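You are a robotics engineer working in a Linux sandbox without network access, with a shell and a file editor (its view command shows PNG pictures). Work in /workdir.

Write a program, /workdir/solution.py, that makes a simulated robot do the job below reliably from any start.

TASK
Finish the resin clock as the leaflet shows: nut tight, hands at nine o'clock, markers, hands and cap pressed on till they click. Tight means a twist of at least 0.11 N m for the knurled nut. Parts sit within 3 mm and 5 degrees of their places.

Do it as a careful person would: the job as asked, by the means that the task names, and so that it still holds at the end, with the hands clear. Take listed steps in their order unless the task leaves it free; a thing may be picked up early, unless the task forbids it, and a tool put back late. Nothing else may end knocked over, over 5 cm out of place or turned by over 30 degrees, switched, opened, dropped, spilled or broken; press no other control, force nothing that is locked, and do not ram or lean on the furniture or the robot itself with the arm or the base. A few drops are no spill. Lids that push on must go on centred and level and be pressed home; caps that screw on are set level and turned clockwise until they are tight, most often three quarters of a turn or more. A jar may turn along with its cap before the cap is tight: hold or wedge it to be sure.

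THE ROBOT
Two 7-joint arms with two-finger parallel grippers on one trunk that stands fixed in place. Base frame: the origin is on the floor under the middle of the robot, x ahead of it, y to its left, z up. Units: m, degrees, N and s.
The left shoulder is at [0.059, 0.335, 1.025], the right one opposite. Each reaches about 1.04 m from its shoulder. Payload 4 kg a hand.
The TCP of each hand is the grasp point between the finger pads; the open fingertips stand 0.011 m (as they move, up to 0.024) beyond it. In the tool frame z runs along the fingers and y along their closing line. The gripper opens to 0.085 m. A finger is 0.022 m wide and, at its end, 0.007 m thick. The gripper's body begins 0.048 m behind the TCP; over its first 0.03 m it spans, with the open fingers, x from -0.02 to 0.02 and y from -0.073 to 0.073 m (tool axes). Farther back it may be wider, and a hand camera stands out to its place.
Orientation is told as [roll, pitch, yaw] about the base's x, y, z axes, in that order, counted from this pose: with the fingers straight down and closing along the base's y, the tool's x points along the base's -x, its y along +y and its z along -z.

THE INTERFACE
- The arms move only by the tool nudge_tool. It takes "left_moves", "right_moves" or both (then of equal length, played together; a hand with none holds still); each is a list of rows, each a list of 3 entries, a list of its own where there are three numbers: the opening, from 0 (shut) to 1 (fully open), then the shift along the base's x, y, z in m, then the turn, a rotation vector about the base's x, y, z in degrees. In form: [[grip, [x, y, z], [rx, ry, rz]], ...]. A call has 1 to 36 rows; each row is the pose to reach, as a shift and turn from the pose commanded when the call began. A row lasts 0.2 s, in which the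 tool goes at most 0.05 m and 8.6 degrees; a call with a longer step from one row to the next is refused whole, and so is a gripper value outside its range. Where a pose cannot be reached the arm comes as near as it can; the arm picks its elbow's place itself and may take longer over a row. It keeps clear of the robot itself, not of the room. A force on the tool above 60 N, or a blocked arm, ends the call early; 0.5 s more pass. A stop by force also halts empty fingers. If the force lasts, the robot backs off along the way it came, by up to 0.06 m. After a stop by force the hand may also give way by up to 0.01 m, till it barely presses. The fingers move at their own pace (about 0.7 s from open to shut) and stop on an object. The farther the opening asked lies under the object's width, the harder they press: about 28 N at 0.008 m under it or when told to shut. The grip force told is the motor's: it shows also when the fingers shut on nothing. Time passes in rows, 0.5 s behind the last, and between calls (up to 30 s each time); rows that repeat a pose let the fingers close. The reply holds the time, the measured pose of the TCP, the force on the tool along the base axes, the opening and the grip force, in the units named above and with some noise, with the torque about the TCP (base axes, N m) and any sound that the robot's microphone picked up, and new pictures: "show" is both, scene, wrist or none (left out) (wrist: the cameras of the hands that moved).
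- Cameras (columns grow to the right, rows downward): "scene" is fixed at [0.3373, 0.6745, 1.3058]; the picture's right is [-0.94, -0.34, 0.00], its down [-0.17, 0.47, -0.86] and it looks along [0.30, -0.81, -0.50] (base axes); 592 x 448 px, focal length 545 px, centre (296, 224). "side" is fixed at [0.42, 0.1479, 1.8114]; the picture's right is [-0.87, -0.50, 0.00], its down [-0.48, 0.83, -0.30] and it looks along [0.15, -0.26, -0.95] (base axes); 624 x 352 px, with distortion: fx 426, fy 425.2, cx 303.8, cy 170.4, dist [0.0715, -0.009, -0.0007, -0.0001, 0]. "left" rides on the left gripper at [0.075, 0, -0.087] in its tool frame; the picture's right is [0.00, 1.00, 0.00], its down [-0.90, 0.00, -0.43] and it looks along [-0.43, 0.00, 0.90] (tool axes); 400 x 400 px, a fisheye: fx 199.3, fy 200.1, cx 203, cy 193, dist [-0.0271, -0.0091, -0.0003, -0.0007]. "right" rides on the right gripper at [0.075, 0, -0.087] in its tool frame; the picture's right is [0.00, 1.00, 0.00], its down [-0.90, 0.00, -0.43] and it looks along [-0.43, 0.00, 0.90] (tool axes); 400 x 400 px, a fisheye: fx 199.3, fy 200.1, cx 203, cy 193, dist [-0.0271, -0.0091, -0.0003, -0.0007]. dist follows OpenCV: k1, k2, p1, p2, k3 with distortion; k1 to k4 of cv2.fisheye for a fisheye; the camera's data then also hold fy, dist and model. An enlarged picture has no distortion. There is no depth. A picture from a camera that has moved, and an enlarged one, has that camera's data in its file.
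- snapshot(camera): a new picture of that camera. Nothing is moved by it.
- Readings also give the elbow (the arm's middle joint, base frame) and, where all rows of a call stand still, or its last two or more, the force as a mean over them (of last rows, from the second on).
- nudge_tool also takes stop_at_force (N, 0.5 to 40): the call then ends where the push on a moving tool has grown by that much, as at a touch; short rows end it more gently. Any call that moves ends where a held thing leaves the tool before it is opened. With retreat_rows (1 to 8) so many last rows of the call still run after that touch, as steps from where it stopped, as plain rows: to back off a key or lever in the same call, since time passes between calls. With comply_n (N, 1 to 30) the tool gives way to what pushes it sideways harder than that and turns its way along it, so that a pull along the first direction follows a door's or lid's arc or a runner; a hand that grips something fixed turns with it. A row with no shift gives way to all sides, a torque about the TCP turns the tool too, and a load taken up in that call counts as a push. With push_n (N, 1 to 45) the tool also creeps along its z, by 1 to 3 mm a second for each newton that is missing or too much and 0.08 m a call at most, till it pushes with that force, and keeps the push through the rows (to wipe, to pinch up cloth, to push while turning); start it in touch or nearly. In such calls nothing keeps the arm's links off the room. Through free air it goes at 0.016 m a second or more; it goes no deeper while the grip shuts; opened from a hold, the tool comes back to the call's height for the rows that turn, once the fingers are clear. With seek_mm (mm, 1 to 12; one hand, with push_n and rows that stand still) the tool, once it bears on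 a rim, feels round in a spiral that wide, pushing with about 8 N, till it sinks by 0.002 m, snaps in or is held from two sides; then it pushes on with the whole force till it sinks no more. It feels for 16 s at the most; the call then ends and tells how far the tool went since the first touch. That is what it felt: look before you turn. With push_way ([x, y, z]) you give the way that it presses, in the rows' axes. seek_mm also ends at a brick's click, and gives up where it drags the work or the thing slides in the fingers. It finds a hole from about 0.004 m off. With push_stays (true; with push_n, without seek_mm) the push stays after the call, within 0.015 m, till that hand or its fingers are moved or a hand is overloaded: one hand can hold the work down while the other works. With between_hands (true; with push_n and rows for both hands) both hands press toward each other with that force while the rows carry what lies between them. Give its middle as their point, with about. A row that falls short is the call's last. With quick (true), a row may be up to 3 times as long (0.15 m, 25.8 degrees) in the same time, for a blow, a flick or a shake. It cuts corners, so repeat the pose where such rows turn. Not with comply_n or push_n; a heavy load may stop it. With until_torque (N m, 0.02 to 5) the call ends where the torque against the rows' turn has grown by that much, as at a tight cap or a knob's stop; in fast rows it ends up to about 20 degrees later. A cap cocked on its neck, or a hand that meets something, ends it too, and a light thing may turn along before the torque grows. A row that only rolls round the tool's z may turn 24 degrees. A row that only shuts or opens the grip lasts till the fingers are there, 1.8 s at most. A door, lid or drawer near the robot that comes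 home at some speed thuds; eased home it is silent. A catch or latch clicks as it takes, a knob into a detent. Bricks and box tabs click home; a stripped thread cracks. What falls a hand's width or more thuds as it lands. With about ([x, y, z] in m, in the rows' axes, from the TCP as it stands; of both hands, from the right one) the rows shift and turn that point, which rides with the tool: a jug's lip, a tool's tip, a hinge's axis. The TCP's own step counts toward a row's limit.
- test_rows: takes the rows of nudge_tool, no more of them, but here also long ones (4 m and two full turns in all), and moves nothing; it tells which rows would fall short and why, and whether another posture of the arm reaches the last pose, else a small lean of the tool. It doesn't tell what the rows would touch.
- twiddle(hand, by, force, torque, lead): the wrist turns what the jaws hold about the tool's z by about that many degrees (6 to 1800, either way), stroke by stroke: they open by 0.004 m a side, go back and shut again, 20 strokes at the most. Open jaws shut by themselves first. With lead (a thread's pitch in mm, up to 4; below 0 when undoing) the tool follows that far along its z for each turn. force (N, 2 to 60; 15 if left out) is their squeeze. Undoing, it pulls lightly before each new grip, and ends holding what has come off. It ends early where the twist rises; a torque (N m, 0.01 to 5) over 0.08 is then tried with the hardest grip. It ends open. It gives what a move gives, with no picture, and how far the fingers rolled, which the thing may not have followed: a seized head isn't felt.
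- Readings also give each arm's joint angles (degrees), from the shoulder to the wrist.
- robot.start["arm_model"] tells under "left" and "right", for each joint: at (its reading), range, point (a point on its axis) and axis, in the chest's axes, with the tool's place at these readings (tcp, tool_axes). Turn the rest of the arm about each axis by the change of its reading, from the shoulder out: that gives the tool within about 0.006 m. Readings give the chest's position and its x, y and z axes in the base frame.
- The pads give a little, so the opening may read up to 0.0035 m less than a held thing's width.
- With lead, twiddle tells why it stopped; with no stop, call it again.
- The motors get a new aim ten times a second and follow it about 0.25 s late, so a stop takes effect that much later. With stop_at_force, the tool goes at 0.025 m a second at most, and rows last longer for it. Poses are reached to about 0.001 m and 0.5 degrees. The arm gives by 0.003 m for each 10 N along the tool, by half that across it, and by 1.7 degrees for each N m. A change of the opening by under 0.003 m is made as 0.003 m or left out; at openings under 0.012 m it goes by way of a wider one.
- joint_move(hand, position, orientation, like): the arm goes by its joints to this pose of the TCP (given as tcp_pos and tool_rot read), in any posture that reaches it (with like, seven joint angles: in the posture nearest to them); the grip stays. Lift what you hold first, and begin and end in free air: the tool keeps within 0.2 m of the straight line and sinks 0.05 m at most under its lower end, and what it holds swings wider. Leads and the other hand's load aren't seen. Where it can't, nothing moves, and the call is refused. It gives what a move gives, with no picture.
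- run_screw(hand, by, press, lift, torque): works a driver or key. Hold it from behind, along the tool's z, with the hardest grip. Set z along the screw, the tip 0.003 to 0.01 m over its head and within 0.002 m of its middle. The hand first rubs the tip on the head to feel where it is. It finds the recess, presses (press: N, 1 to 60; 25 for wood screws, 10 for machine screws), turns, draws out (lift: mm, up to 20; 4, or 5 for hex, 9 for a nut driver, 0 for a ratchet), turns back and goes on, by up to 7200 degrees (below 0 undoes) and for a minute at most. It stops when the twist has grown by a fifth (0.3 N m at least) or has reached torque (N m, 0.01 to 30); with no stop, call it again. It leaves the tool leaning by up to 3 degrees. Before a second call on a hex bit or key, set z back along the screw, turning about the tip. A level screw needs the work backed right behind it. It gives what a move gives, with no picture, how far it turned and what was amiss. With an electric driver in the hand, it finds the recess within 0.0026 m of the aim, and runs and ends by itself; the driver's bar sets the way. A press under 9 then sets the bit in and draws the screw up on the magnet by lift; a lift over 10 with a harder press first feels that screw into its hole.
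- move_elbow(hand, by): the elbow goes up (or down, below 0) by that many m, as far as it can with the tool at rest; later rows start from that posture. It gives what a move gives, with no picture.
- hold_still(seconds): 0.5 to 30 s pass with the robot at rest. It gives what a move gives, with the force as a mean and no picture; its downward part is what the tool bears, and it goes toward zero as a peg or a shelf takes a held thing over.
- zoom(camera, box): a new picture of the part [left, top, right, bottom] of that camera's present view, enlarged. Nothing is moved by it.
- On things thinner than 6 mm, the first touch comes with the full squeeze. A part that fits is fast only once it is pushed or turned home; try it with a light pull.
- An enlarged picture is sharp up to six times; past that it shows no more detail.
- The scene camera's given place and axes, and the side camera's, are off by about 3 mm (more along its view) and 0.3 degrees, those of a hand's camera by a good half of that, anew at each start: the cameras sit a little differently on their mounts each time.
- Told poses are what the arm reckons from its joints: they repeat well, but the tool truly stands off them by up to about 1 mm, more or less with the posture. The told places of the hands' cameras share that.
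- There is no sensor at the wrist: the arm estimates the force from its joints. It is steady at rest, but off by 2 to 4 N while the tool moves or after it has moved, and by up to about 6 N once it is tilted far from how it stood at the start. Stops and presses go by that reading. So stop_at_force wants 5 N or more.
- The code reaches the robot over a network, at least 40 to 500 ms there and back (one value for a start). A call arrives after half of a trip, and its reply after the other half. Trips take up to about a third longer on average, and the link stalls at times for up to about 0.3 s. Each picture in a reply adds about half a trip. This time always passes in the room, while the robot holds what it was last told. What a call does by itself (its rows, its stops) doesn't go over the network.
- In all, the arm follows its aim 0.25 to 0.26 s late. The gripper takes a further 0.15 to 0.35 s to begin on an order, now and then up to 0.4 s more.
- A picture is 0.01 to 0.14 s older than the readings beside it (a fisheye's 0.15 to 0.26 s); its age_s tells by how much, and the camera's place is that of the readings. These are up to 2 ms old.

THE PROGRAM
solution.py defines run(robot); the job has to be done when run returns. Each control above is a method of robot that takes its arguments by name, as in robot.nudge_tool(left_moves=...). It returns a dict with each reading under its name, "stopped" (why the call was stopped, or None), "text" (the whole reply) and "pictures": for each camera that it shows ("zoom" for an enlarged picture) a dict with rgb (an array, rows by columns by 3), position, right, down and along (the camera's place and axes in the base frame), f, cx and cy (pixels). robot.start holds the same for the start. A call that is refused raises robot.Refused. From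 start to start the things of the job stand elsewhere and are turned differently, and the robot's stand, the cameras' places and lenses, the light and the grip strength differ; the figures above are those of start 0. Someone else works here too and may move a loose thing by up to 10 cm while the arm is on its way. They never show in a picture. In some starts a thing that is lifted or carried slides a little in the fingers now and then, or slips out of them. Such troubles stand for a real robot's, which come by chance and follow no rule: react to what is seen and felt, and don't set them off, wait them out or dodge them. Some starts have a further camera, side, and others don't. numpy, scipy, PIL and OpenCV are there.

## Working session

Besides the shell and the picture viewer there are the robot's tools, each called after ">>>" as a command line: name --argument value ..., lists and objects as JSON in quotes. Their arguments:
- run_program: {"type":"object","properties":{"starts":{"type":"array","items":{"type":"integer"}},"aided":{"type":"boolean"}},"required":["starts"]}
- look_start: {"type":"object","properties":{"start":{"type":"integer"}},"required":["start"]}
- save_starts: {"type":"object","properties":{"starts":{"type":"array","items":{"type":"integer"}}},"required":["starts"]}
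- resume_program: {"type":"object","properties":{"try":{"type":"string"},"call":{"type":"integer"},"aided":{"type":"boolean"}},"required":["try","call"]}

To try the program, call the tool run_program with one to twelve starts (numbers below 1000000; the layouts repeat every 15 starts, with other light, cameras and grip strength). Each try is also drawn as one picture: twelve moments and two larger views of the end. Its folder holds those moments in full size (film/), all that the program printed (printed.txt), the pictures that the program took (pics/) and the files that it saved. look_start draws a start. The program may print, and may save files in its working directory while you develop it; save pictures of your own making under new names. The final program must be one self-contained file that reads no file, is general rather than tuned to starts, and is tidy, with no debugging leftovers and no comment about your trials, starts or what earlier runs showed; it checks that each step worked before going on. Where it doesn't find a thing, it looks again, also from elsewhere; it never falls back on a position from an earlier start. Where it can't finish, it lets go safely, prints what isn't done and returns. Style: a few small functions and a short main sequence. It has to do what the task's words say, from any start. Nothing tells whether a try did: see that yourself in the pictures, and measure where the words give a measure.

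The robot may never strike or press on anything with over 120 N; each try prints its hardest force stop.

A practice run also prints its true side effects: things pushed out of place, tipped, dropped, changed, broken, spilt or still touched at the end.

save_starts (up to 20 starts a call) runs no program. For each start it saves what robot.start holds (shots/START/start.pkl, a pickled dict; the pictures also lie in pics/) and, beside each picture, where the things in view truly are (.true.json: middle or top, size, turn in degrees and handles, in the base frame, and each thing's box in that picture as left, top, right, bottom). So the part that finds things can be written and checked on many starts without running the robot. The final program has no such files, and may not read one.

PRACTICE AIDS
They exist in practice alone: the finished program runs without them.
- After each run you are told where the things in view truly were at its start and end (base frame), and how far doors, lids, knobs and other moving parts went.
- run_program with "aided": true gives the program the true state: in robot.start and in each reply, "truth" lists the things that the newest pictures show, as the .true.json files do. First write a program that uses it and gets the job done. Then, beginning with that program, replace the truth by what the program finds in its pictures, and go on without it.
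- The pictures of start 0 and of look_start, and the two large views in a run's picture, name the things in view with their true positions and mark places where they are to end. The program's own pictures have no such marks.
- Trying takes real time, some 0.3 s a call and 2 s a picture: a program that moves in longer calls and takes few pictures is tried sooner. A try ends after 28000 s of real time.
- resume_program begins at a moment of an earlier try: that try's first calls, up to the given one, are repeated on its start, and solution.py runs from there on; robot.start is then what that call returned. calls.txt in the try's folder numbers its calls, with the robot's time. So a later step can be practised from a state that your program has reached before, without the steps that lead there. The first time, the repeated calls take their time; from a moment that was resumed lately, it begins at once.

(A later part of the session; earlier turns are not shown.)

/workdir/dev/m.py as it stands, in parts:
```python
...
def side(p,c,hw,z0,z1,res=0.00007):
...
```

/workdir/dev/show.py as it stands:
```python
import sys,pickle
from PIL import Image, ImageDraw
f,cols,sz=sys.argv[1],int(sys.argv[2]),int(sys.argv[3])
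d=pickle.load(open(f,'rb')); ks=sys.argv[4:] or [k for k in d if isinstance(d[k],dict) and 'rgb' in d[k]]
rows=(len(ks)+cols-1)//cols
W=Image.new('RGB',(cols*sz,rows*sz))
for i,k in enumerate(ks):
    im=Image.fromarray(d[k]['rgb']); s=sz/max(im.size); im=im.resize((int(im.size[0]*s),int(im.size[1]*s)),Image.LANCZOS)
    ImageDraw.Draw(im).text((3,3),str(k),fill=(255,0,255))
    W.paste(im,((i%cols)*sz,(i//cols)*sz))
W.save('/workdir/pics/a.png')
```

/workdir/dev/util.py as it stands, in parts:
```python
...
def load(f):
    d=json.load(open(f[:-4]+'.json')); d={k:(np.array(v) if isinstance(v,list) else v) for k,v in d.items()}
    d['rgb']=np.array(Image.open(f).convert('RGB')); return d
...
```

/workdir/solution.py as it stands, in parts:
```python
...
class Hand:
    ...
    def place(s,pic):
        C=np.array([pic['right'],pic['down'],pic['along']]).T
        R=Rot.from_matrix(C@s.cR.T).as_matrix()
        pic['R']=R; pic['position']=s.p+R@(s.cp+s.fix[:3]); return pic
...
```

View /workdir/pics/a.png

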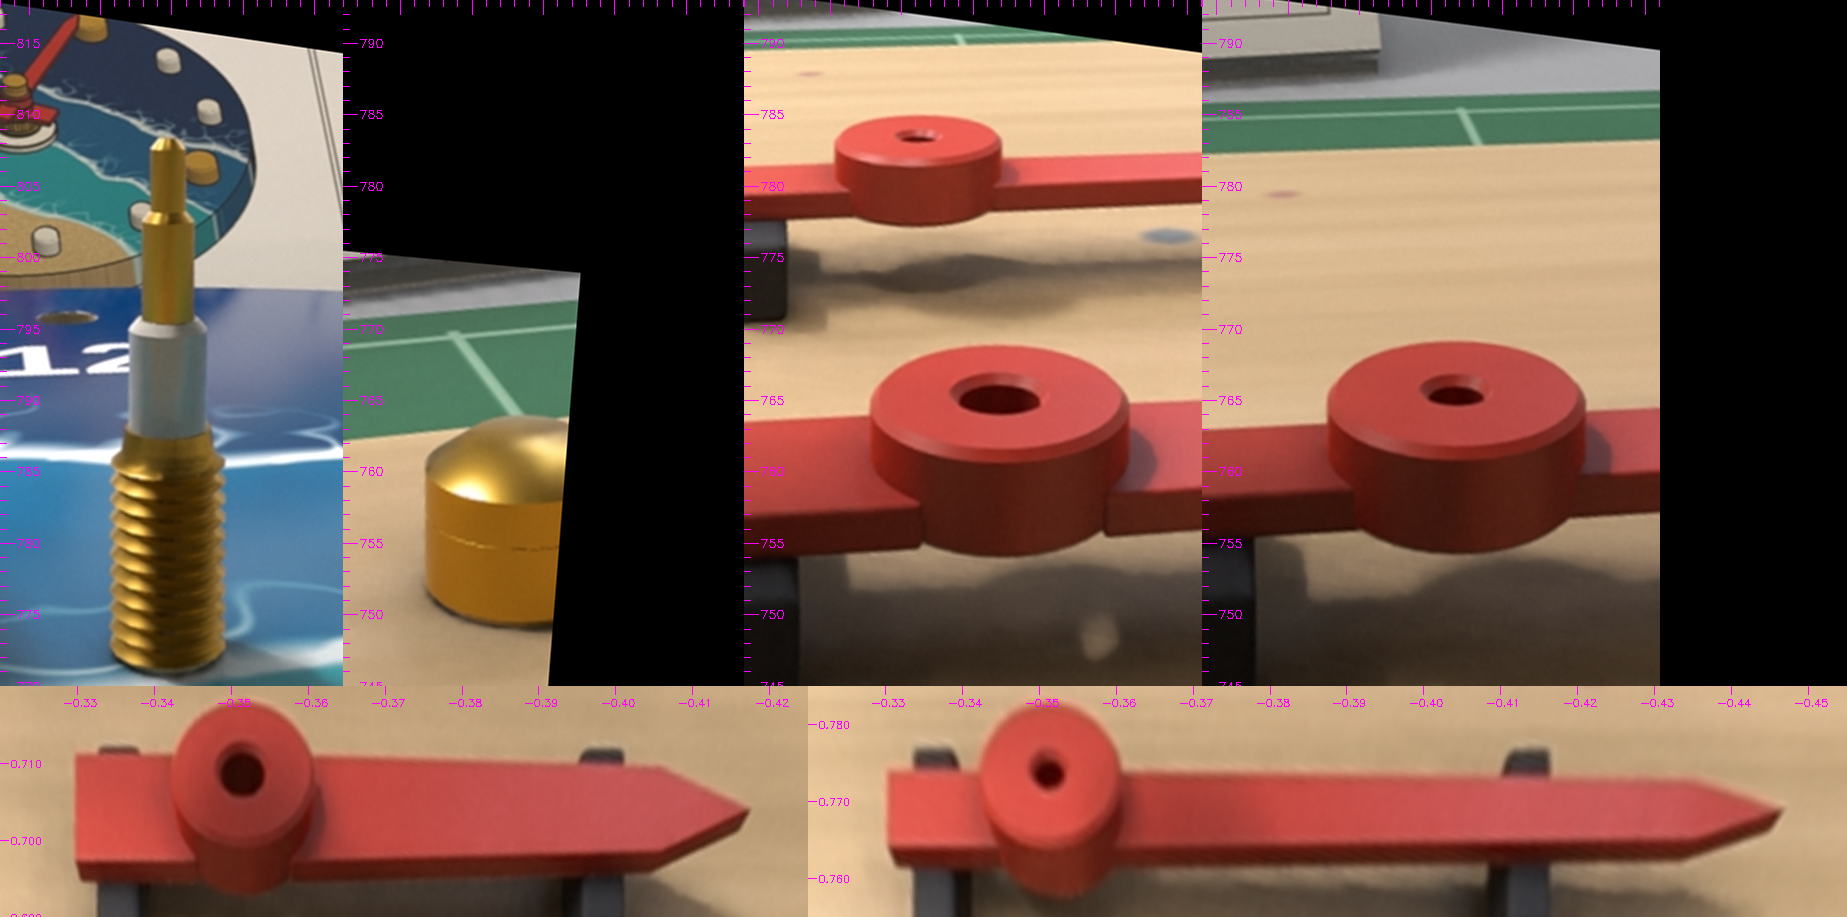

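```bash
cd /workdir
mkdir -p src && python3 - <<'E'
import pickle,numpy as np
st=pickle.load(open('shots/0/start.pkl','rb'))
for h in('left','right'):
    m=st['arm_model'][h];P=np.array(m['point']);print(m['range'],P.round(3).tolist(),np.linalg.norm(P[3]-P[1])+np.linalg.norm(P[5]-P[3]),np.linalg.norm(P[5]-m['tcp']),np.dot(m['axis'][6],m['tool_axes'][2]))
print([k for k in st])
E
cat > src/a_base.py <<'E'
"""Assembles the resin clock in the order of its leaflet, guided by the hand cameras and by touch."""
from collections import namedtuple

import cv2
import numpy as np
from scipy.spatial.transform import Rotation

MM = 1e-3
UP = np.array([0.0, 0.0, 1.0])
BENCH = 0.74                # rough height of the table; the true one follows from the dial
FULL_OPENING = 85 * MM
HALF_PAD = 11 * MM
CAMERA_PLACE = np.array([75.05, 0.0, -87.3]) * MM
CAMERA_AXES = np.array([[0, 1, 0], [-0.9027, 0, -0.4302], [-0.4302, 0, 0.9027]]).T


class Setback(Exception):
    """A step did not work out; the message says why."""


# ---------------------------------------------------------------- geometry

def unit(vector):
    return np.asarray(vector, float) / np.linalg.norm(vector)


def turn(axis, degrees):
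    return Rotation.from_rotvec(unit(axis) * degrees, degrees=True).as_matrix()


def swing(start, end):
    """The shortest rotation that takes one direction into another."""
    axis = np.cross(start, end)
    return turn(axis, angle(start, end)) if np.linalg.norm(axis) > 1e-9 else np.eye(3)


def angle(a, b):
    return np.degrees(np.arccos(np.clip(unit(a) @ unit(b), -1, 1)))


def bearing(vector):
    return np.degrees(np.arctan2(vector[1], vector[0]))


def heading(degrees):
    return np.array([np.cos(np.radians(degrees)), np.sin(np.radians(degrees)), 0.0])


def wrap(degrees):
    return (degrees + 180) % 360 - 180


def attitude(facing, lean):
    """Tool axes with the camera on the side `facing` and the fingers leaning towards that side."""
    return turn(UP, facing) @ turn([0, 1, 0], -lean) @ np.diag([1.0, -1.0, -1.0])


def tip_length(opening):
    """How far the fingertips stand beyond the TCP."""
    return np.interp(opening / MM, [20, 35, 50, 70, 85], [24, 22.9, 20.73, 16.1, 10.88]) * MM


def project(view, points):
    local = (points - view['position']) @ np.array([view['right'], view['down'], view['along']]).T
    flat = local[..., :2] / local[..., 2:]
    if view.get('model') == 'fisheye':
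        radius = np.linalg.norm(flat, axis=-1, keepdims=True) + 1e-9
        theta = np.arctan(radius)
        flat = flat / radius * theta * np.polyval([*view['dist'][::-1], 1], theta ** 2)
    return flat * [view['f'], view.get('fy', view['f'])] + [view['cx'], view['cy']]


# ---------------------------------------------------------------- one arm

class Arm:
    """Moves one arm to absolute poses and takes pictures with its camera."""

    def __init__(self, robot, name):
        self.robot, self.name, self.reading = robot, name, robot.start
        self.side = 1 if name == 'left' else -1
        model = robot.start['arm_model'][name]
        joints = np.array(model['point'])
        self.shoulder = robot.start['chest position'] + joints[1] @ robot.start['chest axes']
        self.span = np.linalg.norm(joints[3] - joints[1]) + np.linalg.norm(joints[5] - joints[3])
        self.hand_length = np.linalg.norm(joints[5] - model['tcp'])
        self.roll_sense = np.sign(np.dot(model['axis'][6], model['tool_axes'][2]))
        self.lens = robot.start['pictures'][name]
        self.opening = FULL_OPENING
        self.mount_error = np.zeros(3)
        self.camera_offsets = []
        self.clicked = False

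    @property
    def pos(self):
        return np.array(self.reading[self.name + '_tcp_pos'])

    @property
    def rot(self):
        told = Rotation.from_euler('xyz', self.reading[self.name + '_tool_rot'], degrees=True)
        return told.as_matrix() @ np.diag([-1.0, 1.0, -1.0])

    @property
    def width(self):
        return self.reading[self.name + '_grip_width']

    @property
    def force(self):
        return np.array(self.reading[self.name + '_contact_force'])

    def outward(self, point):
        return bearing(point - self.shoulder)

    def twist(self, pos, rot):
        """Bearing of the camera's side, counted so that the wrist never passes its stop."""
        facing = bearing(swing(rot[:, 2], -UP) @ rot[:, 0])
        return self.outward(pos) + wrap(facing - self.outward(pos))

    def slack(self, pos, rot):
        """Reach left at this pose; negative where the arm cannot take it."""
        if abs(self.twist(pos, rot) - self.outward(pos)) > 140:
            return -1.0
        return self.span - np.linalg.norm(pos - self.hand_length * rot[:, 2] - self.shoulder)

    def play(self, rows, **options):
        """Sends rows of (shift, turn); returns why they were stopped, or None."""
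        grip = float(np.clip(self.opening / FULL_OPENING, 0, 1))
        moves = [[grip, [float(v) for v in shift], [float(v) for v in spin]] for shift, spin in rows]
        self.reading = self.robot.nudge_tool(**{self.name + '_moves': moves}, **options)
        self.clicked |= any(word in self.reading['text'] for word in ('snap', 'click'))
        return self.reading['stopped']

    def move(self, pos, rot=None, step=45 * MM, **options):
        """Goes in a straight line to the pose; returns why it was stopped, or None."""
        pos0, rot0 = self.pos, self.rot
        rot = rot0 if rot is None else rot
        twist0, twist1 = self.twist(pos0, rot0), self.twist(pos, rot)
        turning = angle(rot0[:, 2], rot[:, 2]) * 1.2 + abs(twist1 - twist0)
        count = int(max(np.linalg.norm(pos - pos0) / step, turning / 7.5)) + 1
        path = [(pos0 + s * (pos - pos0),
                 swing(-UP, rot0[:, 2] * (1 - s) + rot[:, 2] * s) @ attitude(twist0 + s * (twist1 - twist0), 0))
                for s in np.arange(1, count + 1) / count]
        for first in range(0, count, 22):
            rows = [(p - pos0, Rotation.from_matrix(r @ rot0.T).as_rotvec(degrees=True))
                    for p, r in path[first:first + 22]]
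            stopped = self.play(rows, **options)
            if stopped:
                return stopped
            pos0, rot0 = path[first:first + 22][-1]
        return None

    def grip(self, opening):
        self.opening = opening
        self.play([(np.zeros(3), np.zeros(3))])

    def unwind(self):
        """Rolls the last joint to the middle of its range."""
        roll = -self.roll_sense * self.reading[self.name + '_joint angles'][6]
        self.play([(np.zeros(3), self.rot[:, 2] * roll * s) for s in np.arange(1, 10) / 9])

    def look(self, point, radius):
        """An enlarged picture of the surroundings of a point, with the camera's corrected place."""
        axes = self.rot @ CAMERA_AXES
        eye = self.pos + self.rot @ CAMERA_PLACE
        camera = dict(self.lens, position=eye, right=axes[:, 0], down=axes[:, 1], along=axes[:, 2])
        half = max(24, radius / np.linalg.norm(point - eye) * camera['f'])
        size = np.array(camera['rgb'].shape[1::-1])
        middle = np.clip(project(camera, point), half, size - half)
        box = np.clip([middle - half, middle + half], 0, size).round().astype(int)
        view = dict(self.robot.zoom(camera=self.name, box=box.ravel().tolist())['pictures']['zoom'])
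        axes = np.array([view['right'], view['down'], view['along']]).T
        rot = Rotation.from_matrix(axes @ CAMERA_AXES.T).as_matrix()
        self.camera_offsets.append(self.pos + rot @ CAMERA_PLACE - view['position'])
        told = view['position'] + np.mean(self.camera_offsets, axis=0)
        view.update(position=told + rot @ self.mount_error, tcp=told - rot @ CAMERA_PLACE, rot=rot)
        return view

    def perch(self, eye):
        """The most upright reachable pose that has the camera at `eye`."""
        for lean in range(0, 50, 4):
            rot = attitude(self.outward(eye), lean)
            if self.slack(eye - rot @ CAMERA_PLACE, rot) > 12 * MM:
                break
        return eye - rot @ CAMERA_PLACE, rot

E
cat > dev/e.py <<'E'
import pickle
def log(*a):
    with open('log.txt','a') as f: print(*a,file=f)
class Spy:
    def __init__(s,r): s.r=r; s.truth=None
    def __getattr__(s,k): return getattr(s.r,k)
    def zoom(s,**k):
        o=s.r.zoom(**k); s.truth=o.get('truth'); return o
def run(robot):
    robot=Spy(robot)
    L,R=Arm(robot,'left'),Arm(robot,'right');out={'start':{k:robot.start[k] for k in('pictures','truth')}}
    T=robot.start['truth']
    disc=[t for t in T if t['name']=='centre disc']
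    yc=disc[0]['centre'][1]-0.21 if disc else -0.13;C=np.array([0.73,yc,0.774])
    def keep(k,v): v['truth']=robot.truth;out[k]=v
    for H in(L,R): H.move(np.array([0.45,H.side*0.42,1.05]));H.unwind()
    for H in(L,R):
        n=H.name[0];sg=H.side
        H.move(*H.perch(C+[0,sg*0.04,0.27]));keep(n+'dial0',H.look(C,0.14))
        H.move(*H.perch(C+[0,sg*0.03,0.18]))
        for w in(0.085,0.05,0.016):
            H.grip(w);H.reading=robot.hold_still(seconds=0.5)
            for j,y in enumerate([-1,1] if w>0.03 else [0]):
                v=H.look(H.pos+H.rot@[0,y*w/2,0.012],0.022);v['w']=H.width;keep(n+'f%d_%d'%(w*1000,j),v)
        H.move(*H.perch(C+[-0.03,sg*0.14,0.25]));keep(n+'dial1',H.look(C,0.14))
        for i,y in enumerate((0.08,0.27,0.46)):
            H.move(*H.perch(C+[-0.04,sg*y,0.30]))
            for j,x in enumerate((-0.14,0.05)): keep(n+'tile%d%d'%(i,j),H.look(C+[x,sg*y,-0.02],0.115))
        P=[np.array(t['centre']) for t in T if (t['centre'][1]-yc)*sg>0]
        if sg<0: P+=[C+[0.04,-0.255,-0.01],C+[0.115,-0.18,-0.015]]
        P.sort(key=lambda p:-sg*p[1])
        for i,p in enumerate(P):
            for j,s in enumerate((-1,1) if i%2 else (1,-1)):
                st=H.move(*H.perch(np.r_[p[:2],0.96]+s*0.075*heading(H.outward(p)+90)))
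                if st: log(n,i,j,st)
                v=H.look(p,0.036 if not(sg<0 and 0.7<p[0]<0.78) else 0.07);v['aim']=p;keep(n+'p%d_%d'%(i,j),v)
        H.move(np.array([0.45,H.side*0.42,1.05]),attitude(0,0))
    pickle.dump(out,open('out.pkl','wb'))
E
cat src/a_base.py dev/e.py > solution.py
```

```text
[[-175.0, 175.0], [-126.0, 126.0], [-175.0, 175.0], [2.0, 145.0], [-175.0, 175.0], [-117.0, 117.0], [-175.0, 175.0]] [[0.06, 0.33, -0.128], [0.059, 0.335, 0.0], [0.13, 0.349, 0.198], [0.198, 0.352, 0.397], [0.353, 0.218, 0.357], [0.434, 0.153, 0.336], [0.434, 0.152, 0.169]] 0.7352797880237324 0.30950003231017603 1.00000018
[[-175.0, 175.0], [-126.0, 126.0], [-175.0, 175.0], [2.0, 145.0], [-175.0, 175.0], [-117.0, 117.0], [-175.0, 175.0]] [[0.06, -0.33, -0.128], [0.056, -0.334, 0.0], [0.132, -0.415, 0.179], [0.209, -0.487, 0.361], [0.372, -0.357, 0.355], [0.457, -0.293, 0.35], [0.457, -0.293, 0.182]] 0.7353082816020469 0.3095005492725336 -1.00000637
['stopped', 'text', 't', 'left_tcp_pos', 'left_tool_rot', 'left_contact_force', 'left_ft_torque', 'left_grip_width', 'left_finger_force', 'left_joint angles', 'left_elbow', 'right_tcp_pos', 'right_tool_rot', 'right_contact_force', 'right_ft_torque', 'right_grip_width', 'right_finger_force', 'right_joint angles', 'right_elbow', 'chest position', 'chest axes', 'pictures', 'arm_model']
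```

>>> run_program --starts '[105]' --aided true

```text
start 105: the program ran to its end; ended at 119 s after 132 calls; force stops 0; side effects: none; picture: runs/011_start105/film.png
truly, at the start (base frame, m): centre disc middle [0.785, 0.08, 0.762], turned -90.0 degrees; brass washer middle [0.785, 0.15, 0.761], turned -90.0 degrees; brass marker middle [0.626, -0.579, 0.75], turned 168.0 degrees; brass marker middle [0.599, -0.509, 0.762], turned -171.0 degrees; brass marker middle [0.527, -0.411, 0.75], turned 78.0 degrees; brass marker middle [0.603, -0.321, 0.762], turned 97.0 degrees; white marker middle [0.695, 0.075, 0.765], turned -90.0 degrees; white marker middle [0.695, 0.125, 0.765], turned -90.0 degrees; white marker middle [0.741, 0.158, 0.759], turned 72.0 degrees; white marker middle [0.664, 0.213, 0.759], turned 54.0 degrees; white marker middle [0.557, 0.07, 0.759], turned 84.0 degrees; white marker middle [0.555, 0.103, 0.759], turned -16.0 degrees; white marker middle [0.606, 0.18, 0.759], turned 42.0 degrees; white marker middle [0.59, 0.243, 0.759], turned 70.0 degrees; knurled nut middle [0.769, 0.28, 0.75], turned -3.0 degrees; hour hand middle [0.705, -0.374, 0.763], turned 90.0 degrees
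truly, at the end (base frame, m): centre disc middle [0.785, 0.08, 0.762], turned -90.0 degrees; brass washer middle [0.785, 0.15, 0.761], turned -90.0 degrees; brass marker middle [0.626, -0.579, 0.75], turned 168.0 degrees; brass marker middle [0.599, -0.509, 0.762], turned -171.0 degrees; brass marker middle [0.527, -0.411, 0.75], turned 78.0 degrees; brass marker middle [0.603, -0.321, 0.762], turned 97.0 degrees; white marker middle [0.695, 0.075, 0.765], turned -90.0 degrees; white marker middle [0.695, 0.125, 0.765], turned -90.0 degrees; white marker middle [0.741, 0.158, 0.759], turned 72.0 degrees; white marker middle [0.664, 0.213, 0.759], turned 54.0 degrees; white marker middle [0.557, 0.07, 0.759], turned 84.0 degrees; white marker middle [0.555, 0.103, 0.759], turned -16.0 degrees; white marker middle [0.606, 0.18, 0.759], turned 42.0 degrees; white marker middle [0.59, 0.243, 0.759], turned 70.0 degrees; knurled nut middle [0.769, 0.28, 0.75], turned -3.0 degrees; hour hand middle [0.705, -0.374, 0.763], turned 90.0 degrees
```

```bash
cd /workdir; cat runs/011_start105/log.txt; python3 dev/show.py runs/011_start105/out.pkl 11 175; ls -la runs/011_start105; du -sh runs; df -h . | tail -1
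```

```text
total 32924
drwxr-xr-x  4 agent agent     4096 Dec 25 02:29 .
drwxr-xr-x 16 agent agent     4096 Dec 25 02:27 ..
-rw-r--r--  1 agent agent     2447 Jan  1  1970 calls.txt
drwxr-xr-x  2 agent agent     4096 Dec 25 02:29 film
-rw-r--r--  1 agent agent  1321916 Jan  1  1970 film.png
-rw-r--r--  1 agent agent 32357367 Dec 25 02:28 out.pkl
drwxr-xr-x  2 agent agent     4096 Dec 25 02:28 pics
-rw-r--r--  1 agent agent        0 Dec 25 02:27 printed.txt
-rw-r--r--  1 agent agent     9709 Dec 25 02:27 solution.py
291M	runs
/dev/vda        252G  1.7G   80G   3% /cat: runs/011_start105/log.txt: No such file or directory
```

View /workdir/pics/a.png

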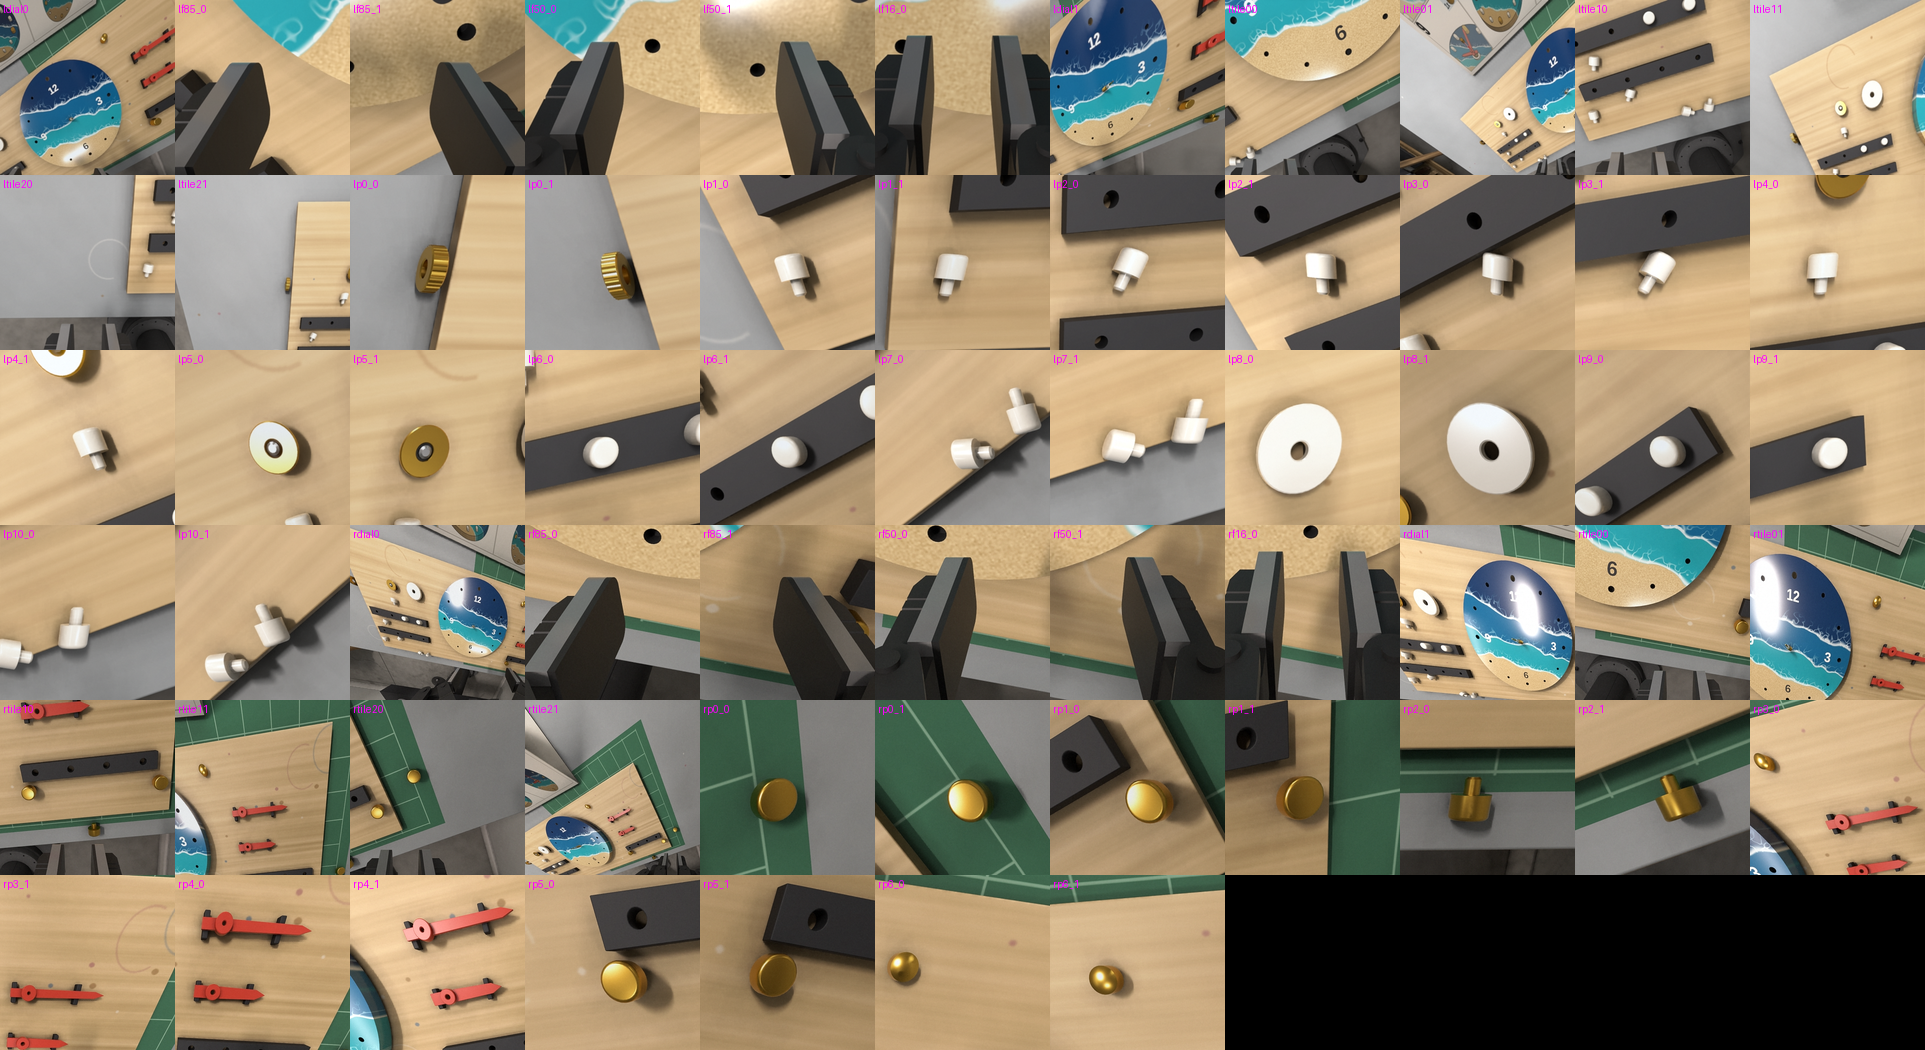

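```bash
cd /workdir && python3 - <<'E'
s=open('src/a_base.py').read()
s=s.replace('for lean in range(0, 50, 4):\n            rot = attitude(self.outward(eye)','for lean in range(16, 50, 4):\n            rot = attitude(self.outward(eye)').replace('The most upright reachable pose that has the camera at `eye`.','A reachable pose that has the camera at `eye`, looking about straight down.')
open('src/a_base.py','w').write(s)
s=open('dev/e.py').read()
s=s.replace("""        for i,y in enumerate((0.08,0.27,0.46)):
            H.move(*H.perch(C+[-0.04,sg*y,0.30]))
            for j,x in enumerate((-0.14,0.05)): keep(n+'tile%d%d'%(i,j),H.look(C+[x,sg*y,-0.02],0.115))
""","""        for i,(x,y) in enumerate([(-0.14,0.1),(0.05,0.1),(0.05,0.28),(-0.14,0.28),(-0.14,0.46),(0.05,0.46)]):
            H.move(*H.perch(C+[x-0.02,sg*y,0.30]));keep(n+'tile%d'%i,H.look(C+[x,sg*y,-0.02],0.115))
""").replace("H.move(*H.perch(C+[-0.03,sg*0.14,0.25]))","H.grip(0.085);H.move(*H.perch(C+[-0.05,sg*0.14,0.28]))").replace("C+[0,sg*0.04,0.27]","C+[-0.04,sg*0.0,0.3]").replace("C+[0,sg*0.03,0.18]","C+[-0.02,sg*0.03,0.19]").replace("C+[0.115,-0.18,-0.015]","C+[0.112,-0.168,-0.015]")
open('dev/e.py','w').write(s)
E
cat src/a_base.py dev/e.py > solution.py
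```

```text
(no output)
```

>>> run_program --starts '[106,107,108,110,111,112,114,115,116,118]' --aided true

```text
start 106: the program ran to its end; ended at 158 s after 140 calls; force stops 0; side effects: none; picture: runs/012_start106/film.png
truly, at the start (base frame, m): centre disc middle [0.785, 0.08, 0.762], turned -90.0 degrees; brass washer middle [0.785, 0.15, 0.761], turned -90.0 degrees; brass marker middle [0.641, -0.553, 0.75], turned 177.0 degrees; brass marker middle [0.589, -0.451, 0.762], turned 115.0 degrees; brass marker middle [0.562, -0.379, 0.762], turned -127.0 degrees; brass marker middle [0.563, -0.319, 0.762], turned 143.0 degrees; white marker middle [0.695, 0.075, 0.765], turned -90.0 degrees; white marker middle [0.716, 0.109, 0.759], turned 68.0 degrees; white marker middle [0.747, 0.159, 0.759], turned -8.0 degrees; white marker middle [0.723, 0.236, 0.759], turned -154.0 degrees; white marker middle [0.65, 0.051, 0.759], turned 63.0 degrees; white marker middle [0.583, 0.093, 0.759], turned 23.0 degrees; white marker middle [0.657, 0.193, 0.759], turned -137.0 degrees; white marker middle [0.63, 0.225, 0.765], turned -90.0 degrees; knurled nut middle [0.765, 0.212, 0.756], turned 146.0 degrees; hour hand middle [0.705, -0.374, 0.763], turned 90.0 degrees
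truly, at the end (base frame, m): centre disc middle [0.785, 0.08, 0.762], turned -90.0 degrees; brass washer middle [0.785, 0.15, 0.761], turned -90.0 degrees; brass marker middle [0.641, -0.553, 0.75], turned 177.0 degrees; brass marker middle [0.589, -0.451, 0.762], turned 115.0 degrees; brass marker middle [0.562, -0.379, 0.762], turned -127.0 degrees; brass marker middle [0.563, -0.319, 0.762], turned 143.0 degrees; white marker middle [0.695, 0.075, 0.765], turned -90.0 degrees; white marker middle [0.716, 0.109, 0.759], turned 68.0 degrees; white marker middle [0.747, 0.159, 0.759], turned -8.0 degrees; white marker middle [0.723, 0.236, 0.759], turned -154.0 degrees; white marker middle [0.65, 0.051, 0.759], turned 63.0 degrees; white marker middle [0.583, 0.093, 0.759], turned 23.0 degrees; white marker middle [0.657, 0.193, 0.759], turned -137.0 degrees; white marker middle [0.63, 0.225, 0.765], turned -90.0 degrees; knurled nut middle [0.765, 0.212, 0.756], turned 146.0 degrees; hour hand middle [0.705, -0.374, 0.763], turned 90.0 degrees

start 107: the program ran to its end; ended at 153 s after 140 calls; force stops 0; side effects: none; picture: runs/012_start107/film.png
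truly, at the start (base frame, m): centre disc middle [0.785, 0.08, 0.762], turned -90.0 degrees; brass washer middle [0.785, 0.15, 0.761], turned -90.0 degrees; brass marker middle [0.591, -0.491, 0.762], turned 67.0 degrees; brass marker middle [0.578, -0.441, 0.762], turned -34.0 degrees; brass marker middle [0.506, -0.368, 0.75], turned 167.0 degrees; brass marker middle [0.575, -0.325, 0.762], turned -131.0 degrees; white marker middle [0.695, 0.075, 0.765], turned -90.0 degrees; white marker middle [0.722, 0.145, 0.759], turned 170.0 degrees; white marker middle [0.695, 0.175, 0.765], turned -90.0 degrees; white marker middle [0.661, 0.284, 0.749], turned -40.0 degrees; white marker middle [0.584, 0.058, 0.759], turned -162.0 degrees; white marker middle [0.562, 0.115, 0.759], turned 155.0 degrees; white marker middle [0.63, 0.175, 0.765], turned -90.0 degrees; white marker middle [0.574, 0.295, 0.747], turned 129.0 degrees; knurled nut middle [0.745, 0.193, 0.756], turned 90.0 degrees; hour hand middle [0.705, -0.374, 0.763], turned 90.0 degrees
truly, at the end (base frame, m): centre disc middle [0.785, 0.08, 0.762], turned -90.0 degrees; brass washer middle [0.785, 0.15, 0.761], turned -90.0 degrees; brass marker middle [0.591, -0.491, 0.762], turned 67.0 degrees; brass marker middle [0.578, -0.441, 0.762], turned -34.0 degrees; brass marker middle [0.506, -0.368, 0.75], turned 167.0 degrees; brass marker middle [0.575, -0.325, 0.762], turned -131.0 degrees; white marker middle [0.695, 0.075, 0.765], turned -90.0 degrees; white marker middle [0.722, 0.145, 0.759], turned 170.0 degrees; white marker middle [0.695, 0.175, 0.765], turned -90.0 degrees; white marker middle [0.661, 0.284, 0.749], turned -40.0 degrees; white marker middle [0.584, 0.058, 0.759], turned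 -162.0 degrees; white marker middle [0.562, 0.115, 0.759], turned 155.0 degrees; white marker middle [0.63, 0.175, 0.765], turned -90.0 degrees; white marker middle [0.574, 0.295, 0.747], turned 129.0 degrees; knurled nut middle [0.745, 0.193, 0.756], turned 90.0 degrees; hour hand middle [0.705, -0.374, 0.763], turned 90.0 degrees

start 108: the program ran to its end; ended at 185 s after 140 calls; force stops 0; side effects: none; picture: runs/012_start108/film.png
truly, at the start (base frame, m): centre disc middle [0.785, 0.23, 0.762], turned -90.0 degrees; brass washer middle [0.785, 0.3, 0.761], turned -90.0 degrees; brass marker middle [0.655, -0.402, 0.75], turned -29.0 degrees; brass marker middle [0.589, -0.351, 0.762], turned -151.0 degrees; brass marker middle [0.601, -0.237, 0.762], turned 92.0 degrees; brass marker middle [0.574, -0.148, 0.762], turned -21.0 degrees; white marker middle [0.695, 0.225, 0.765], turned -90.0 degrees; white marker middle [0.695, 0.275, 0.765], turned -90.0 degrees; white marker middle [0.737, 0.294, 0.759], turned -168.0 degrees; white marker middle [0.654, 0.431, 0.747], turned 46.0 degrees; white marker middle [0.536, 0.235, 0.749], turned 99.0 degrees; white marker middle [0.591, 0.258, 0.759], turned -52.0 degrees; white marker middle [0.564, 0.302, 0.759], turned -54.0 degrees; white marker middle [0.606, 0.398, 0.759], turned -102.0 degrees; knurled nut middle [0.789, 0.443, 0.744], turned 14.0 degrees; hour hand middle [0.705, -0.224, 0.763], turned 90.0 degrees
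truly, at the end (base frame, m): centre disc middle [0.785, 0.23, 0.762], turned -90.0 degrees; brass washer middle [0.785, 0.3, 0.761], turned -90.0 degrees; brass marker middle [0.655, -0.402, 0.75], turned -29.0 degrees; brass marker middle [0.589, -0.351, 0.762], turned -151.0 degrees; brass marker middle [0.601, -0.237, 0.762], turned 92.0 degrees; brass marker middle [0.574, -0.148, 0.762], turned -21.0 degrees; white marker middle [0.695, 0.225, 0.765], turned -90.0 degrees; white marker middle [0.695, 0.275, 0.765], turned -90.0 degrees; white marker middle [0.737, 0.294, 0.759], turned -168.0 degrees; white marker middle [0.654, 0.431, 0.747], turned 46.0 degrees; white marker middle [0.536, 0.235, 0.749], turned 99.0 degrees; white marker middle [0.591, 0.258, 0.759], turned -52.0 degrees; white marker middle [0.564, 0.302, 0.759], turned -54.0 degrees; white marker middle [0.606, 0.398, 0.759], turned -102.0 degrees; knurled nut middle [0.789, 0.443, 0.744], turned 14.0 degrees; hour hand middle [0.705, -0.224, 0.763], turned 90.0 degrees

start 110: the program ran to its end; ended at 146 s after 138 calls; force stops 0; side effects: none; picture: runs/012_start110/film.png
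truly, at the start (base frame, m): centre disc middle [0.785, 0.13, 0.762], turned -90.0 degrees; brass washer middle [0.785, 0.2, 0.761], turned -90.0 degrees; brass marker middle [0.563, -0.498, 0.75], turned -176.0 degrees; brass marker middle [0.653, -0.383, 0.762], turned -170.0 degrees; brass marker middle [0.604, -0.277, 0.762], turned 83.0 degrees; brass marker middle [0.531, -0.239, 0.75], turned -135.0 degrees; white marker middle [0.695, 0.125, 0.765], turned -90.0 degrees; white marker middle [0.695, 0.175, 0.765], turned -90.0 degrees; white marker middle [0.749, 0.242, 0.759], turned 2.0 degrees; white marker middle [0.759, 0.305, 0.759], turned 101.0 degrees; white marker middle [0.572, 0.128, 0.759], turned -66.0 degrees; white marker middle [0.592, 0.194, 0.759], turned -117.0 degrees; white marker middle [0.66, 0.24, 0.759], turned 0.0 degrees; white marker middle [0.61, 0.345, 0.749], turned -24.0 degrees; knurled nut middle [0.751, 0.39, 0.744], turned 20.0 degrees; hour hand middle [0.705, -0.324, 0.763], turned 90.0 degrees
truly, at the end (base frame, m): centre disc middle [0.785, 0.13, 0.762], turned -90.0 degrees; brass washer middle [0.785, 0.2, 0.761], turned -90.0 degrees; brass marker middle [0.563, -0.498, 0.75], turned -176.0 degrees; brass marker middle [0.653, -0.383, 0.762], turned -170.0 degrees; brass marker middle [0.604, -0.277, 0.762], turned 83.0 degrees; brass marker middle [0.531, -0.239, 0.75], turned -135.0 degrees; white marker middle [0.695, 0.125, 0.765], turned -90.0 degrees; white marker middle [0.695, 0.175, 0.765], turned -90.0 degrees; white marker middle [0.749, 0.242, 0.759], turned 2.0 degrees; white marker middle [0.759, 0.305, 0.759], turned 101.0 degrees; white marker middle [0.572, 0.128, 0.759], turned -66.0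 degrees; white marker middle [0.592, 0.194, 0.759], turned -117.0 degrees; white marker middle [0.66, 0.24, 0.759], turned 0.0 degrees; white marker middle [0.61, 0.345, 0.749], turned -24.0 degrees; knurled nut middle [0.751, 0.39, 0.744], turned 20.0 degrees; hour hand middle [0.705, -0.324, 0.763], turned 90.0 degrees

start 111: the program ran to its end; ended at 194 s after 138 calls; force stops 0; side effects: none; picture: runs/012_start111/film.png
truly, at the start (base frame, m): centre disc middle [0.785, 0.03, 0.762], turned -90.0 degrees; brass washer middle [0.785, 0.1, 0.761], turned -90.0 degrees; brass marker middle [0.56, -0.548, 0.762], turned -132.0 degrees; brass marker middle [0.573, -0.503, 0.762], turned 175.0 degrees; brass marker middle [0.557, -0.431, 0.762], turned -110.0 degrees; brass marker middle [0.568, -0.309, 0.762], turned 61.0 degrees; white marker middle [0.695, 0.025, 0.765], turned -90.0 degrees; white marker middle [0.673, 0.063, 0.759], turned 98.0 degrees; white marker middle [0.665, 0.122, 0.759], turned -61.0 degrees; white marker middle [0.695, 0.175, 0.765], turned -90.0 degrees; white marker middle [0.535, -0.044, 0.749], turned -102.0 degrees; white marker middle [0.656, 0.04, 0.759], turned -69.0 degrees; white marker middle [0.604, 0.113, 0.759], turned -94.0 degrees; white marker middle [0.58, 0.203, 0.759], turned 100.0 degrees; knurled nut middle [0.757, 0.196, 0.756], turned -159.0 degrees; hour hand middle [0.705, -0.424, 0.763], turned 90.0 degrees
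truly, at the end (base frame, m): centre disc middle [0.785, 0.03, 0.762], turned -90.0 degrees; brass washer middle [0.785, 0.1, 0.761], turned -90.0 degrees; brass marker middle [0.56, -0.548, 0.762], turned -132.0 degrees; brass marker middle [0.573, -0.503, 0.762], turned 175.0 degrees; brass marker middle [0.557, -0.431, 0.762], turned -110.0 degrees; brass marker middle [0.568, -0.309, 0.762], turned 61.0 degrees; white marker middle [0.695, 0.025, 0.765], turned -90.0 degrees; white marker middle [0.673, 0.063, 0.759], turned 98.0 degrees; white marker middle [0.665, 0.122, 0.759], turned -61.0 degrees; white marker middle [0.695, 0.175, 0.765], turned -90.0 degrees; white marker middle [0.535, -0.044, 0.749], turned -102.0 degrees; white marker middle [0.656, 0.04, 0.759], turned -69.0 degrees; white marker middle [0.604, 0.113, 0.759], turned -94.0 degrees; white marker middle [0.58, 0.203, 0.759], turned 100.0 degrees; knurled nut middle [0.757, 0.196, 0.756], turned -159.0 degrees; hour hand middle [0.705, -0.424, 0.763], turned 90.0 degrees

start 112: the program ran to its end; ended at 149 s after 140 calls; force stops 0; side effects: none; picture: runs/012_start112/film.png
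truly, at the start (base frame, m): centre disc middle [0.785, 0.03, 0.762], turned -90.0 degrees; brass washer middle [0.785, 0.1, 0.761], turned -90.0 degrees; brass marker middle [0.58, -0.627, 0.75], turned -48.0 degrees; brass marker middle [0.586, -0.482, 0.762], turned 120.0 degrees; brass marker middle [0.515, -0.425, 0.75], turned 8.0 degrees; brass marker middle [0.507, -0.358, 0.75], turned -83.0 degrees; white marker middle [0.695, 0.025, 0.765], turned -90.0 degrees; white marker middle [0.661, 0.046, 0.759], turned 112.0 degrees; white marker middle [0.739, 0.113, 0.759], turned -136.0 degrees; white marker middle [0.73, 0.17, 0.759], turned -26.0 degrees; white marker middle [0.615, -0.025, 0.759], turned 8.0 degrees; white marker middle [0.63, 0.075, 0.765], turned -90.0 degrees; white marker middle [0.556, 0.114, 0.759], turned -71.0 degrees; white marker middle [0.563, 0.177, 0.759], turned -9.0 degrees; knurled nut middle [0.78, 0.214, 0.756], turned 154.0 degrees; hour hand middle [0.705, -0.424, 0.763], turned 90.0 degrees
truly, at the end (base frame, m): centre disc middle [0.785, 0.03, 0.762], turned -90.0 degrees; brass washer middle [0.785, 0.1, 0.761], turned -90.0 degrees; brass marker middle [0.58, -0.627, 0.75], turned -48.0 degrees; brass marker middle [0.586, -0.482, 0.762], turned 120.0 degrees; brass marker middle [0.515, -0.425, 0.75], turned 8.0 degrees; brass marker middle [0.507, -0.358, 0.75], turned -83.0 degrees; white marker middle [0.695, 0.025, 0.765], turned -90.0 degrees; white marker middle [0.661, 0.046, 0.759], turned 112.0 degrees; white marker middle [0.739, 0.113, 0.759], turned -136.0 degrees; white marker middle [0.73, 0.17, 0.759], turned -26.0 degrees; white marker middle [0.615, -0.025, 0.759], turned 8.0 degrees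; white marker middle [0.63, 0.075, 0.765], turned -90.0 degrees; white marker middle [0.556, 0.114, 0.759], turned -71.0 degrees; white marker middle [0.563, 0.177, 0.759], turned -9.0 degrees; knurled nut middle [0.78, 0.214, 0.756], turned 154.0 degrees; hour hand middle [0.705, -0.424, 0.763], turned 90.0 degrees

start 114: the program ran to its end; ended at 163 s after 140 calls; force stops 0; side effects: none; picture: runs/012_start114/film.png
truly, at the start (base frame, m): centre disc middle [0.785, 0.13, 0.762], turned -90.0 degrees; brass washer middle [0.785, 0.2, 0.761], turned -90.0 degrees; brass marker middle [0.553, -0.453, 0.762], turned 167.0 degrees; brass marker middle [0.56, -0.416, 0.762], turned 75.0 degrees; brass marker middle [0.553, -0.341, 0.762], turned 9.0 degrees; brass marker middle [0.607, -0.243, 0.762], turned -71.0 degrees; white marker middle [0.695, 0.125, 0.765], turned -90.0 degrees; white marker middle [0.66, 0.153, 0.759], turned -14.0 degrees; white marker middle [0.727, 0.204, 0.759], turned -90.0 degrees; white marker middle [0.669, 0.317, 0.759], turned -169.0 degrees; white marker middle [0.521, 0.08, 0.747], turned 139.0 degrees; white marker middle [0.54, 0.152, 0.75], turned -79.0 degrees; white marker middle [0.63, 0.225, 0.765], turned -90.0 degrees; white marker middle [0.625, 0.339, 0.747], turned -136.0 degrees; knurled nut middle [0.784, 0.293, 0.756], turned -126.0 degrees; hour hand middle [0.705, -0.324, 0.763], turned 90.0 degrees
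truly, at the end (base frame, m): centre disc middle [0.785, 0.13, 0.762], turned -90.0 degrees; brass washer middle [0.785, 0.2, 0.761], turned -90.0 degrees; brass marker middle [0.553, -0.453, 0.762], turned 167.0 degrees; brass marker middle [0.56, -0.416, 0.762], turned 75.0 degrees; brass marker middle [0.553, -0.341, 0.762], turned 9.0 degrees; brass marker middle [0.607, -0.243, 0.762], turned -71.0 degrees; white marker middle [0.695, 0.125, 0.765], turned -90.0 degrees; white marker middle [0.66, 0.153, 0.759], turned -14.0 degrees; white marker middle [0.727, 0.204, 0.759], turned -90.0 degrees; white marker middle [0.669, 0.317, 0.759], turned -169.0 degrees; white marker middle [0.521, 0.08, 0.747], turned 139.0 degrees; white marker middle [0.54, 0.152, 0.75], turned -79.0 degrees; white marker middle [0.63, 0.225, 0.765], turned -90.0 degrees; white marker middle [0.625, 0.339, 0.747], turned -136.0 degrees; knurled nut middle [0.784, 0.293, 0.756], turned -126.0 degrees; hour hand middle [0.705, -0.324, 0.763], turned 90.0 degrees

start 115: the program ran to its end; ended at 169 s after 140 calls; force stops 0; side effects: none; picture: runs/012_start115/film.png
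truly, at the start (base frame, m): centre disc middle [0.785, 0.08, 0.762], turned -90.0 degrees; brass washer middle [0.785, 0.15, 0.761], turned -90.0 degrees; brass marker middle [0.66, -0.481, 0.762], turned -78.0 degrees; brass marker middle [0.575, -0.415, 0.762], turned 169.0 degrees; brass marker middle [0.59, -0.379, 0.762], turned 2.0 degrees; brass marker middle [0.56, -0.283, 0.762], turned -173.0 degrees; white marker middle [0.695, 0.075, 0.765], turned -90.0 degrees; white marker middle [0.695, 0.125, 0.765], turned -90.0 degrees; white marker middle [0.722, 0.179, 0.759], turned -76.0 degrees; white marker middle [0.695, 0.225, 0.765], turned -90.0 degrees; white marker middle [0.569, 0.015, 0.759], turned -159.0 degrees; white marker middle [0.656, 0.107, 0.759], turned -74.0 degrees; white marker middle [0.563, 0.149, 0.759], turned 78.0 degrees; white marker middle [0.66, 0.23, 0.759], turned 135.0 degrees; knurled nut middle [0.732, 0.216, 0.756], turned -13.0 degrees; hour hand middle [0.705, -0.374, 0.763], turned 90.0 degrees
truly, at the end (base frame, m): centre disc middle [0.785, 0.08, 0.762], turned -90.0 degrees; brass washer middle [0.785, 0.15, 0.761], turned -90.0 degrees; brass marker middle [0.66, -0.481, 0.762], turned -78.0 degrees; brass marker middle [0.575, -0.415, 0.762], turned 169.0 degrees; brass marker middle [0.59, -0.379, 0.762], turned 2.0 degrees; brass marker middle [0.56, -0.283, 0.762], turned -173.0 degrees; white marker middle [0.695, 0.075, 0.765], turned -90.0 degrees; white marker middle [0.695, 0.125, 0.765], turned -90.0 degrees; white marker middle [0.722, 0.179, 0.759], turned -76.0 degrees; white marker middle [0.695, 0.225, 0.765], turned -90.0 degrees; white marker middle [0.569, 0.015, 0.759], turned -159.0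 degrees; white marker middle [0.656, 0.107, 0.759], turned -74.0 degrees; white marker middle [0.563, 0.149, 0.759], turned 78.0 degrees; white marker middle [0.66, 0.23, 0.759], turned 135.0 degrees; knurled nut middle [0.732, 0.216, 0.756], turned -13.0 degrees; hour hand middle [0.705, -0.374, 0.763], turned 90.0 degrees

start 116: the program ran to its end; ended at 142 s after 138 calls; force stops 0; side effects: none; picture: runs/012_start116/film.png
truly, at the start (base frame, m): centre disc middle [0.785, 0.08, 0.762], turned -90.0 degrees; brass washer middle [0.785, 0.15, 0.761], turned -90.0 degrees; brass marker middle [0.589, -0.567, 0.75], turned -117.0 degrees; brass marker middle [0.63, -0.435, 0.766], turned -90.0 degrees; brass marker middle [0.583, -0.395, 0.762], turned 111.0 degrees; brass marker middle [0.554, -0.299, 0.762], turned -50.0 degrees; white marker middle [0.695, 0.075, 0.765], turned -90.0 degrees; white marker middle [0.695, 0.125, 0.765], turned -90.0 degrees; white marker middle [0.695, 0.175, 0.765], turned -90.0 degrees; white marker middle [0.657, 0.316, 0.749], turned 148.0 degrees; white marker middle [0.594, 0.074, 0.759], turned 160.0 degrees; white marker middle [0.534, 0.113, 0.747], turned -83.0 degrees; white marker middle [0.54, 0.191, 0.749], turned 53.0 degrees; white marker middle [0.654, 0.193, 0.759], turned 19.0 degrees; knurled nut middle [0.736, 0.213, 0.756], turned -151.0 degrees; hour hand middle [0.705, -0.374, 0.763], turned 90.0 degrees
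truly, at the end (base frame, m): centre disc middle [0.785, 0.08, 0.762], turned -90.0 degrees; brass washer middle [0.785, 0.15, 0.761], turned -90.0 degrees; brass marker middle [0.589, -0.567, 0.75], turned -117.0 degrees; brass marker middle [0.63, -0.435, 0.766], turned -90.0 degrees; brass marker middle [0.583, -0.395, 0.762], turned 111.0 degrees; brass marker middle [0.554, -0.299, 0.762], turned -50.0 degrees; white marker middle [0.695, 0.075, 0.765], turned -90.0 degrees; white marker middle [0.695, 0.125, 0.765], turned -90.0 degrees; white marker middle [0.695, 0.175, 0.765], turned -90.0 degrees; white marker middle [0.657, 0.316, 0.749], turned 148.0 degrees; white marker middle [0.594, 0.074, 0.759], turned 160.0 degrees; white marker middle [0.534, 0.113, 0.747], turned -83.0 degrees; white marker middle [0.54, 0.191, 0.749], turned 53.0 degrees; white marker middle [0.654, 0.193, 0.759], turned 19.0 degrees; knurled nut middle [0.736, 0.213, 0.756], turned -151.0 degrees; hour hand middle [0.705, -0.374, 0.763], turned 90.0 degrees

start 118: the program ran to its end; ended at 96 s after 76 calls; force stops 0; side effects: none; picture: runs/012_start118/film.png
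truly, at the start (base frame, m): 
truly, at the end (base frame, m):
```

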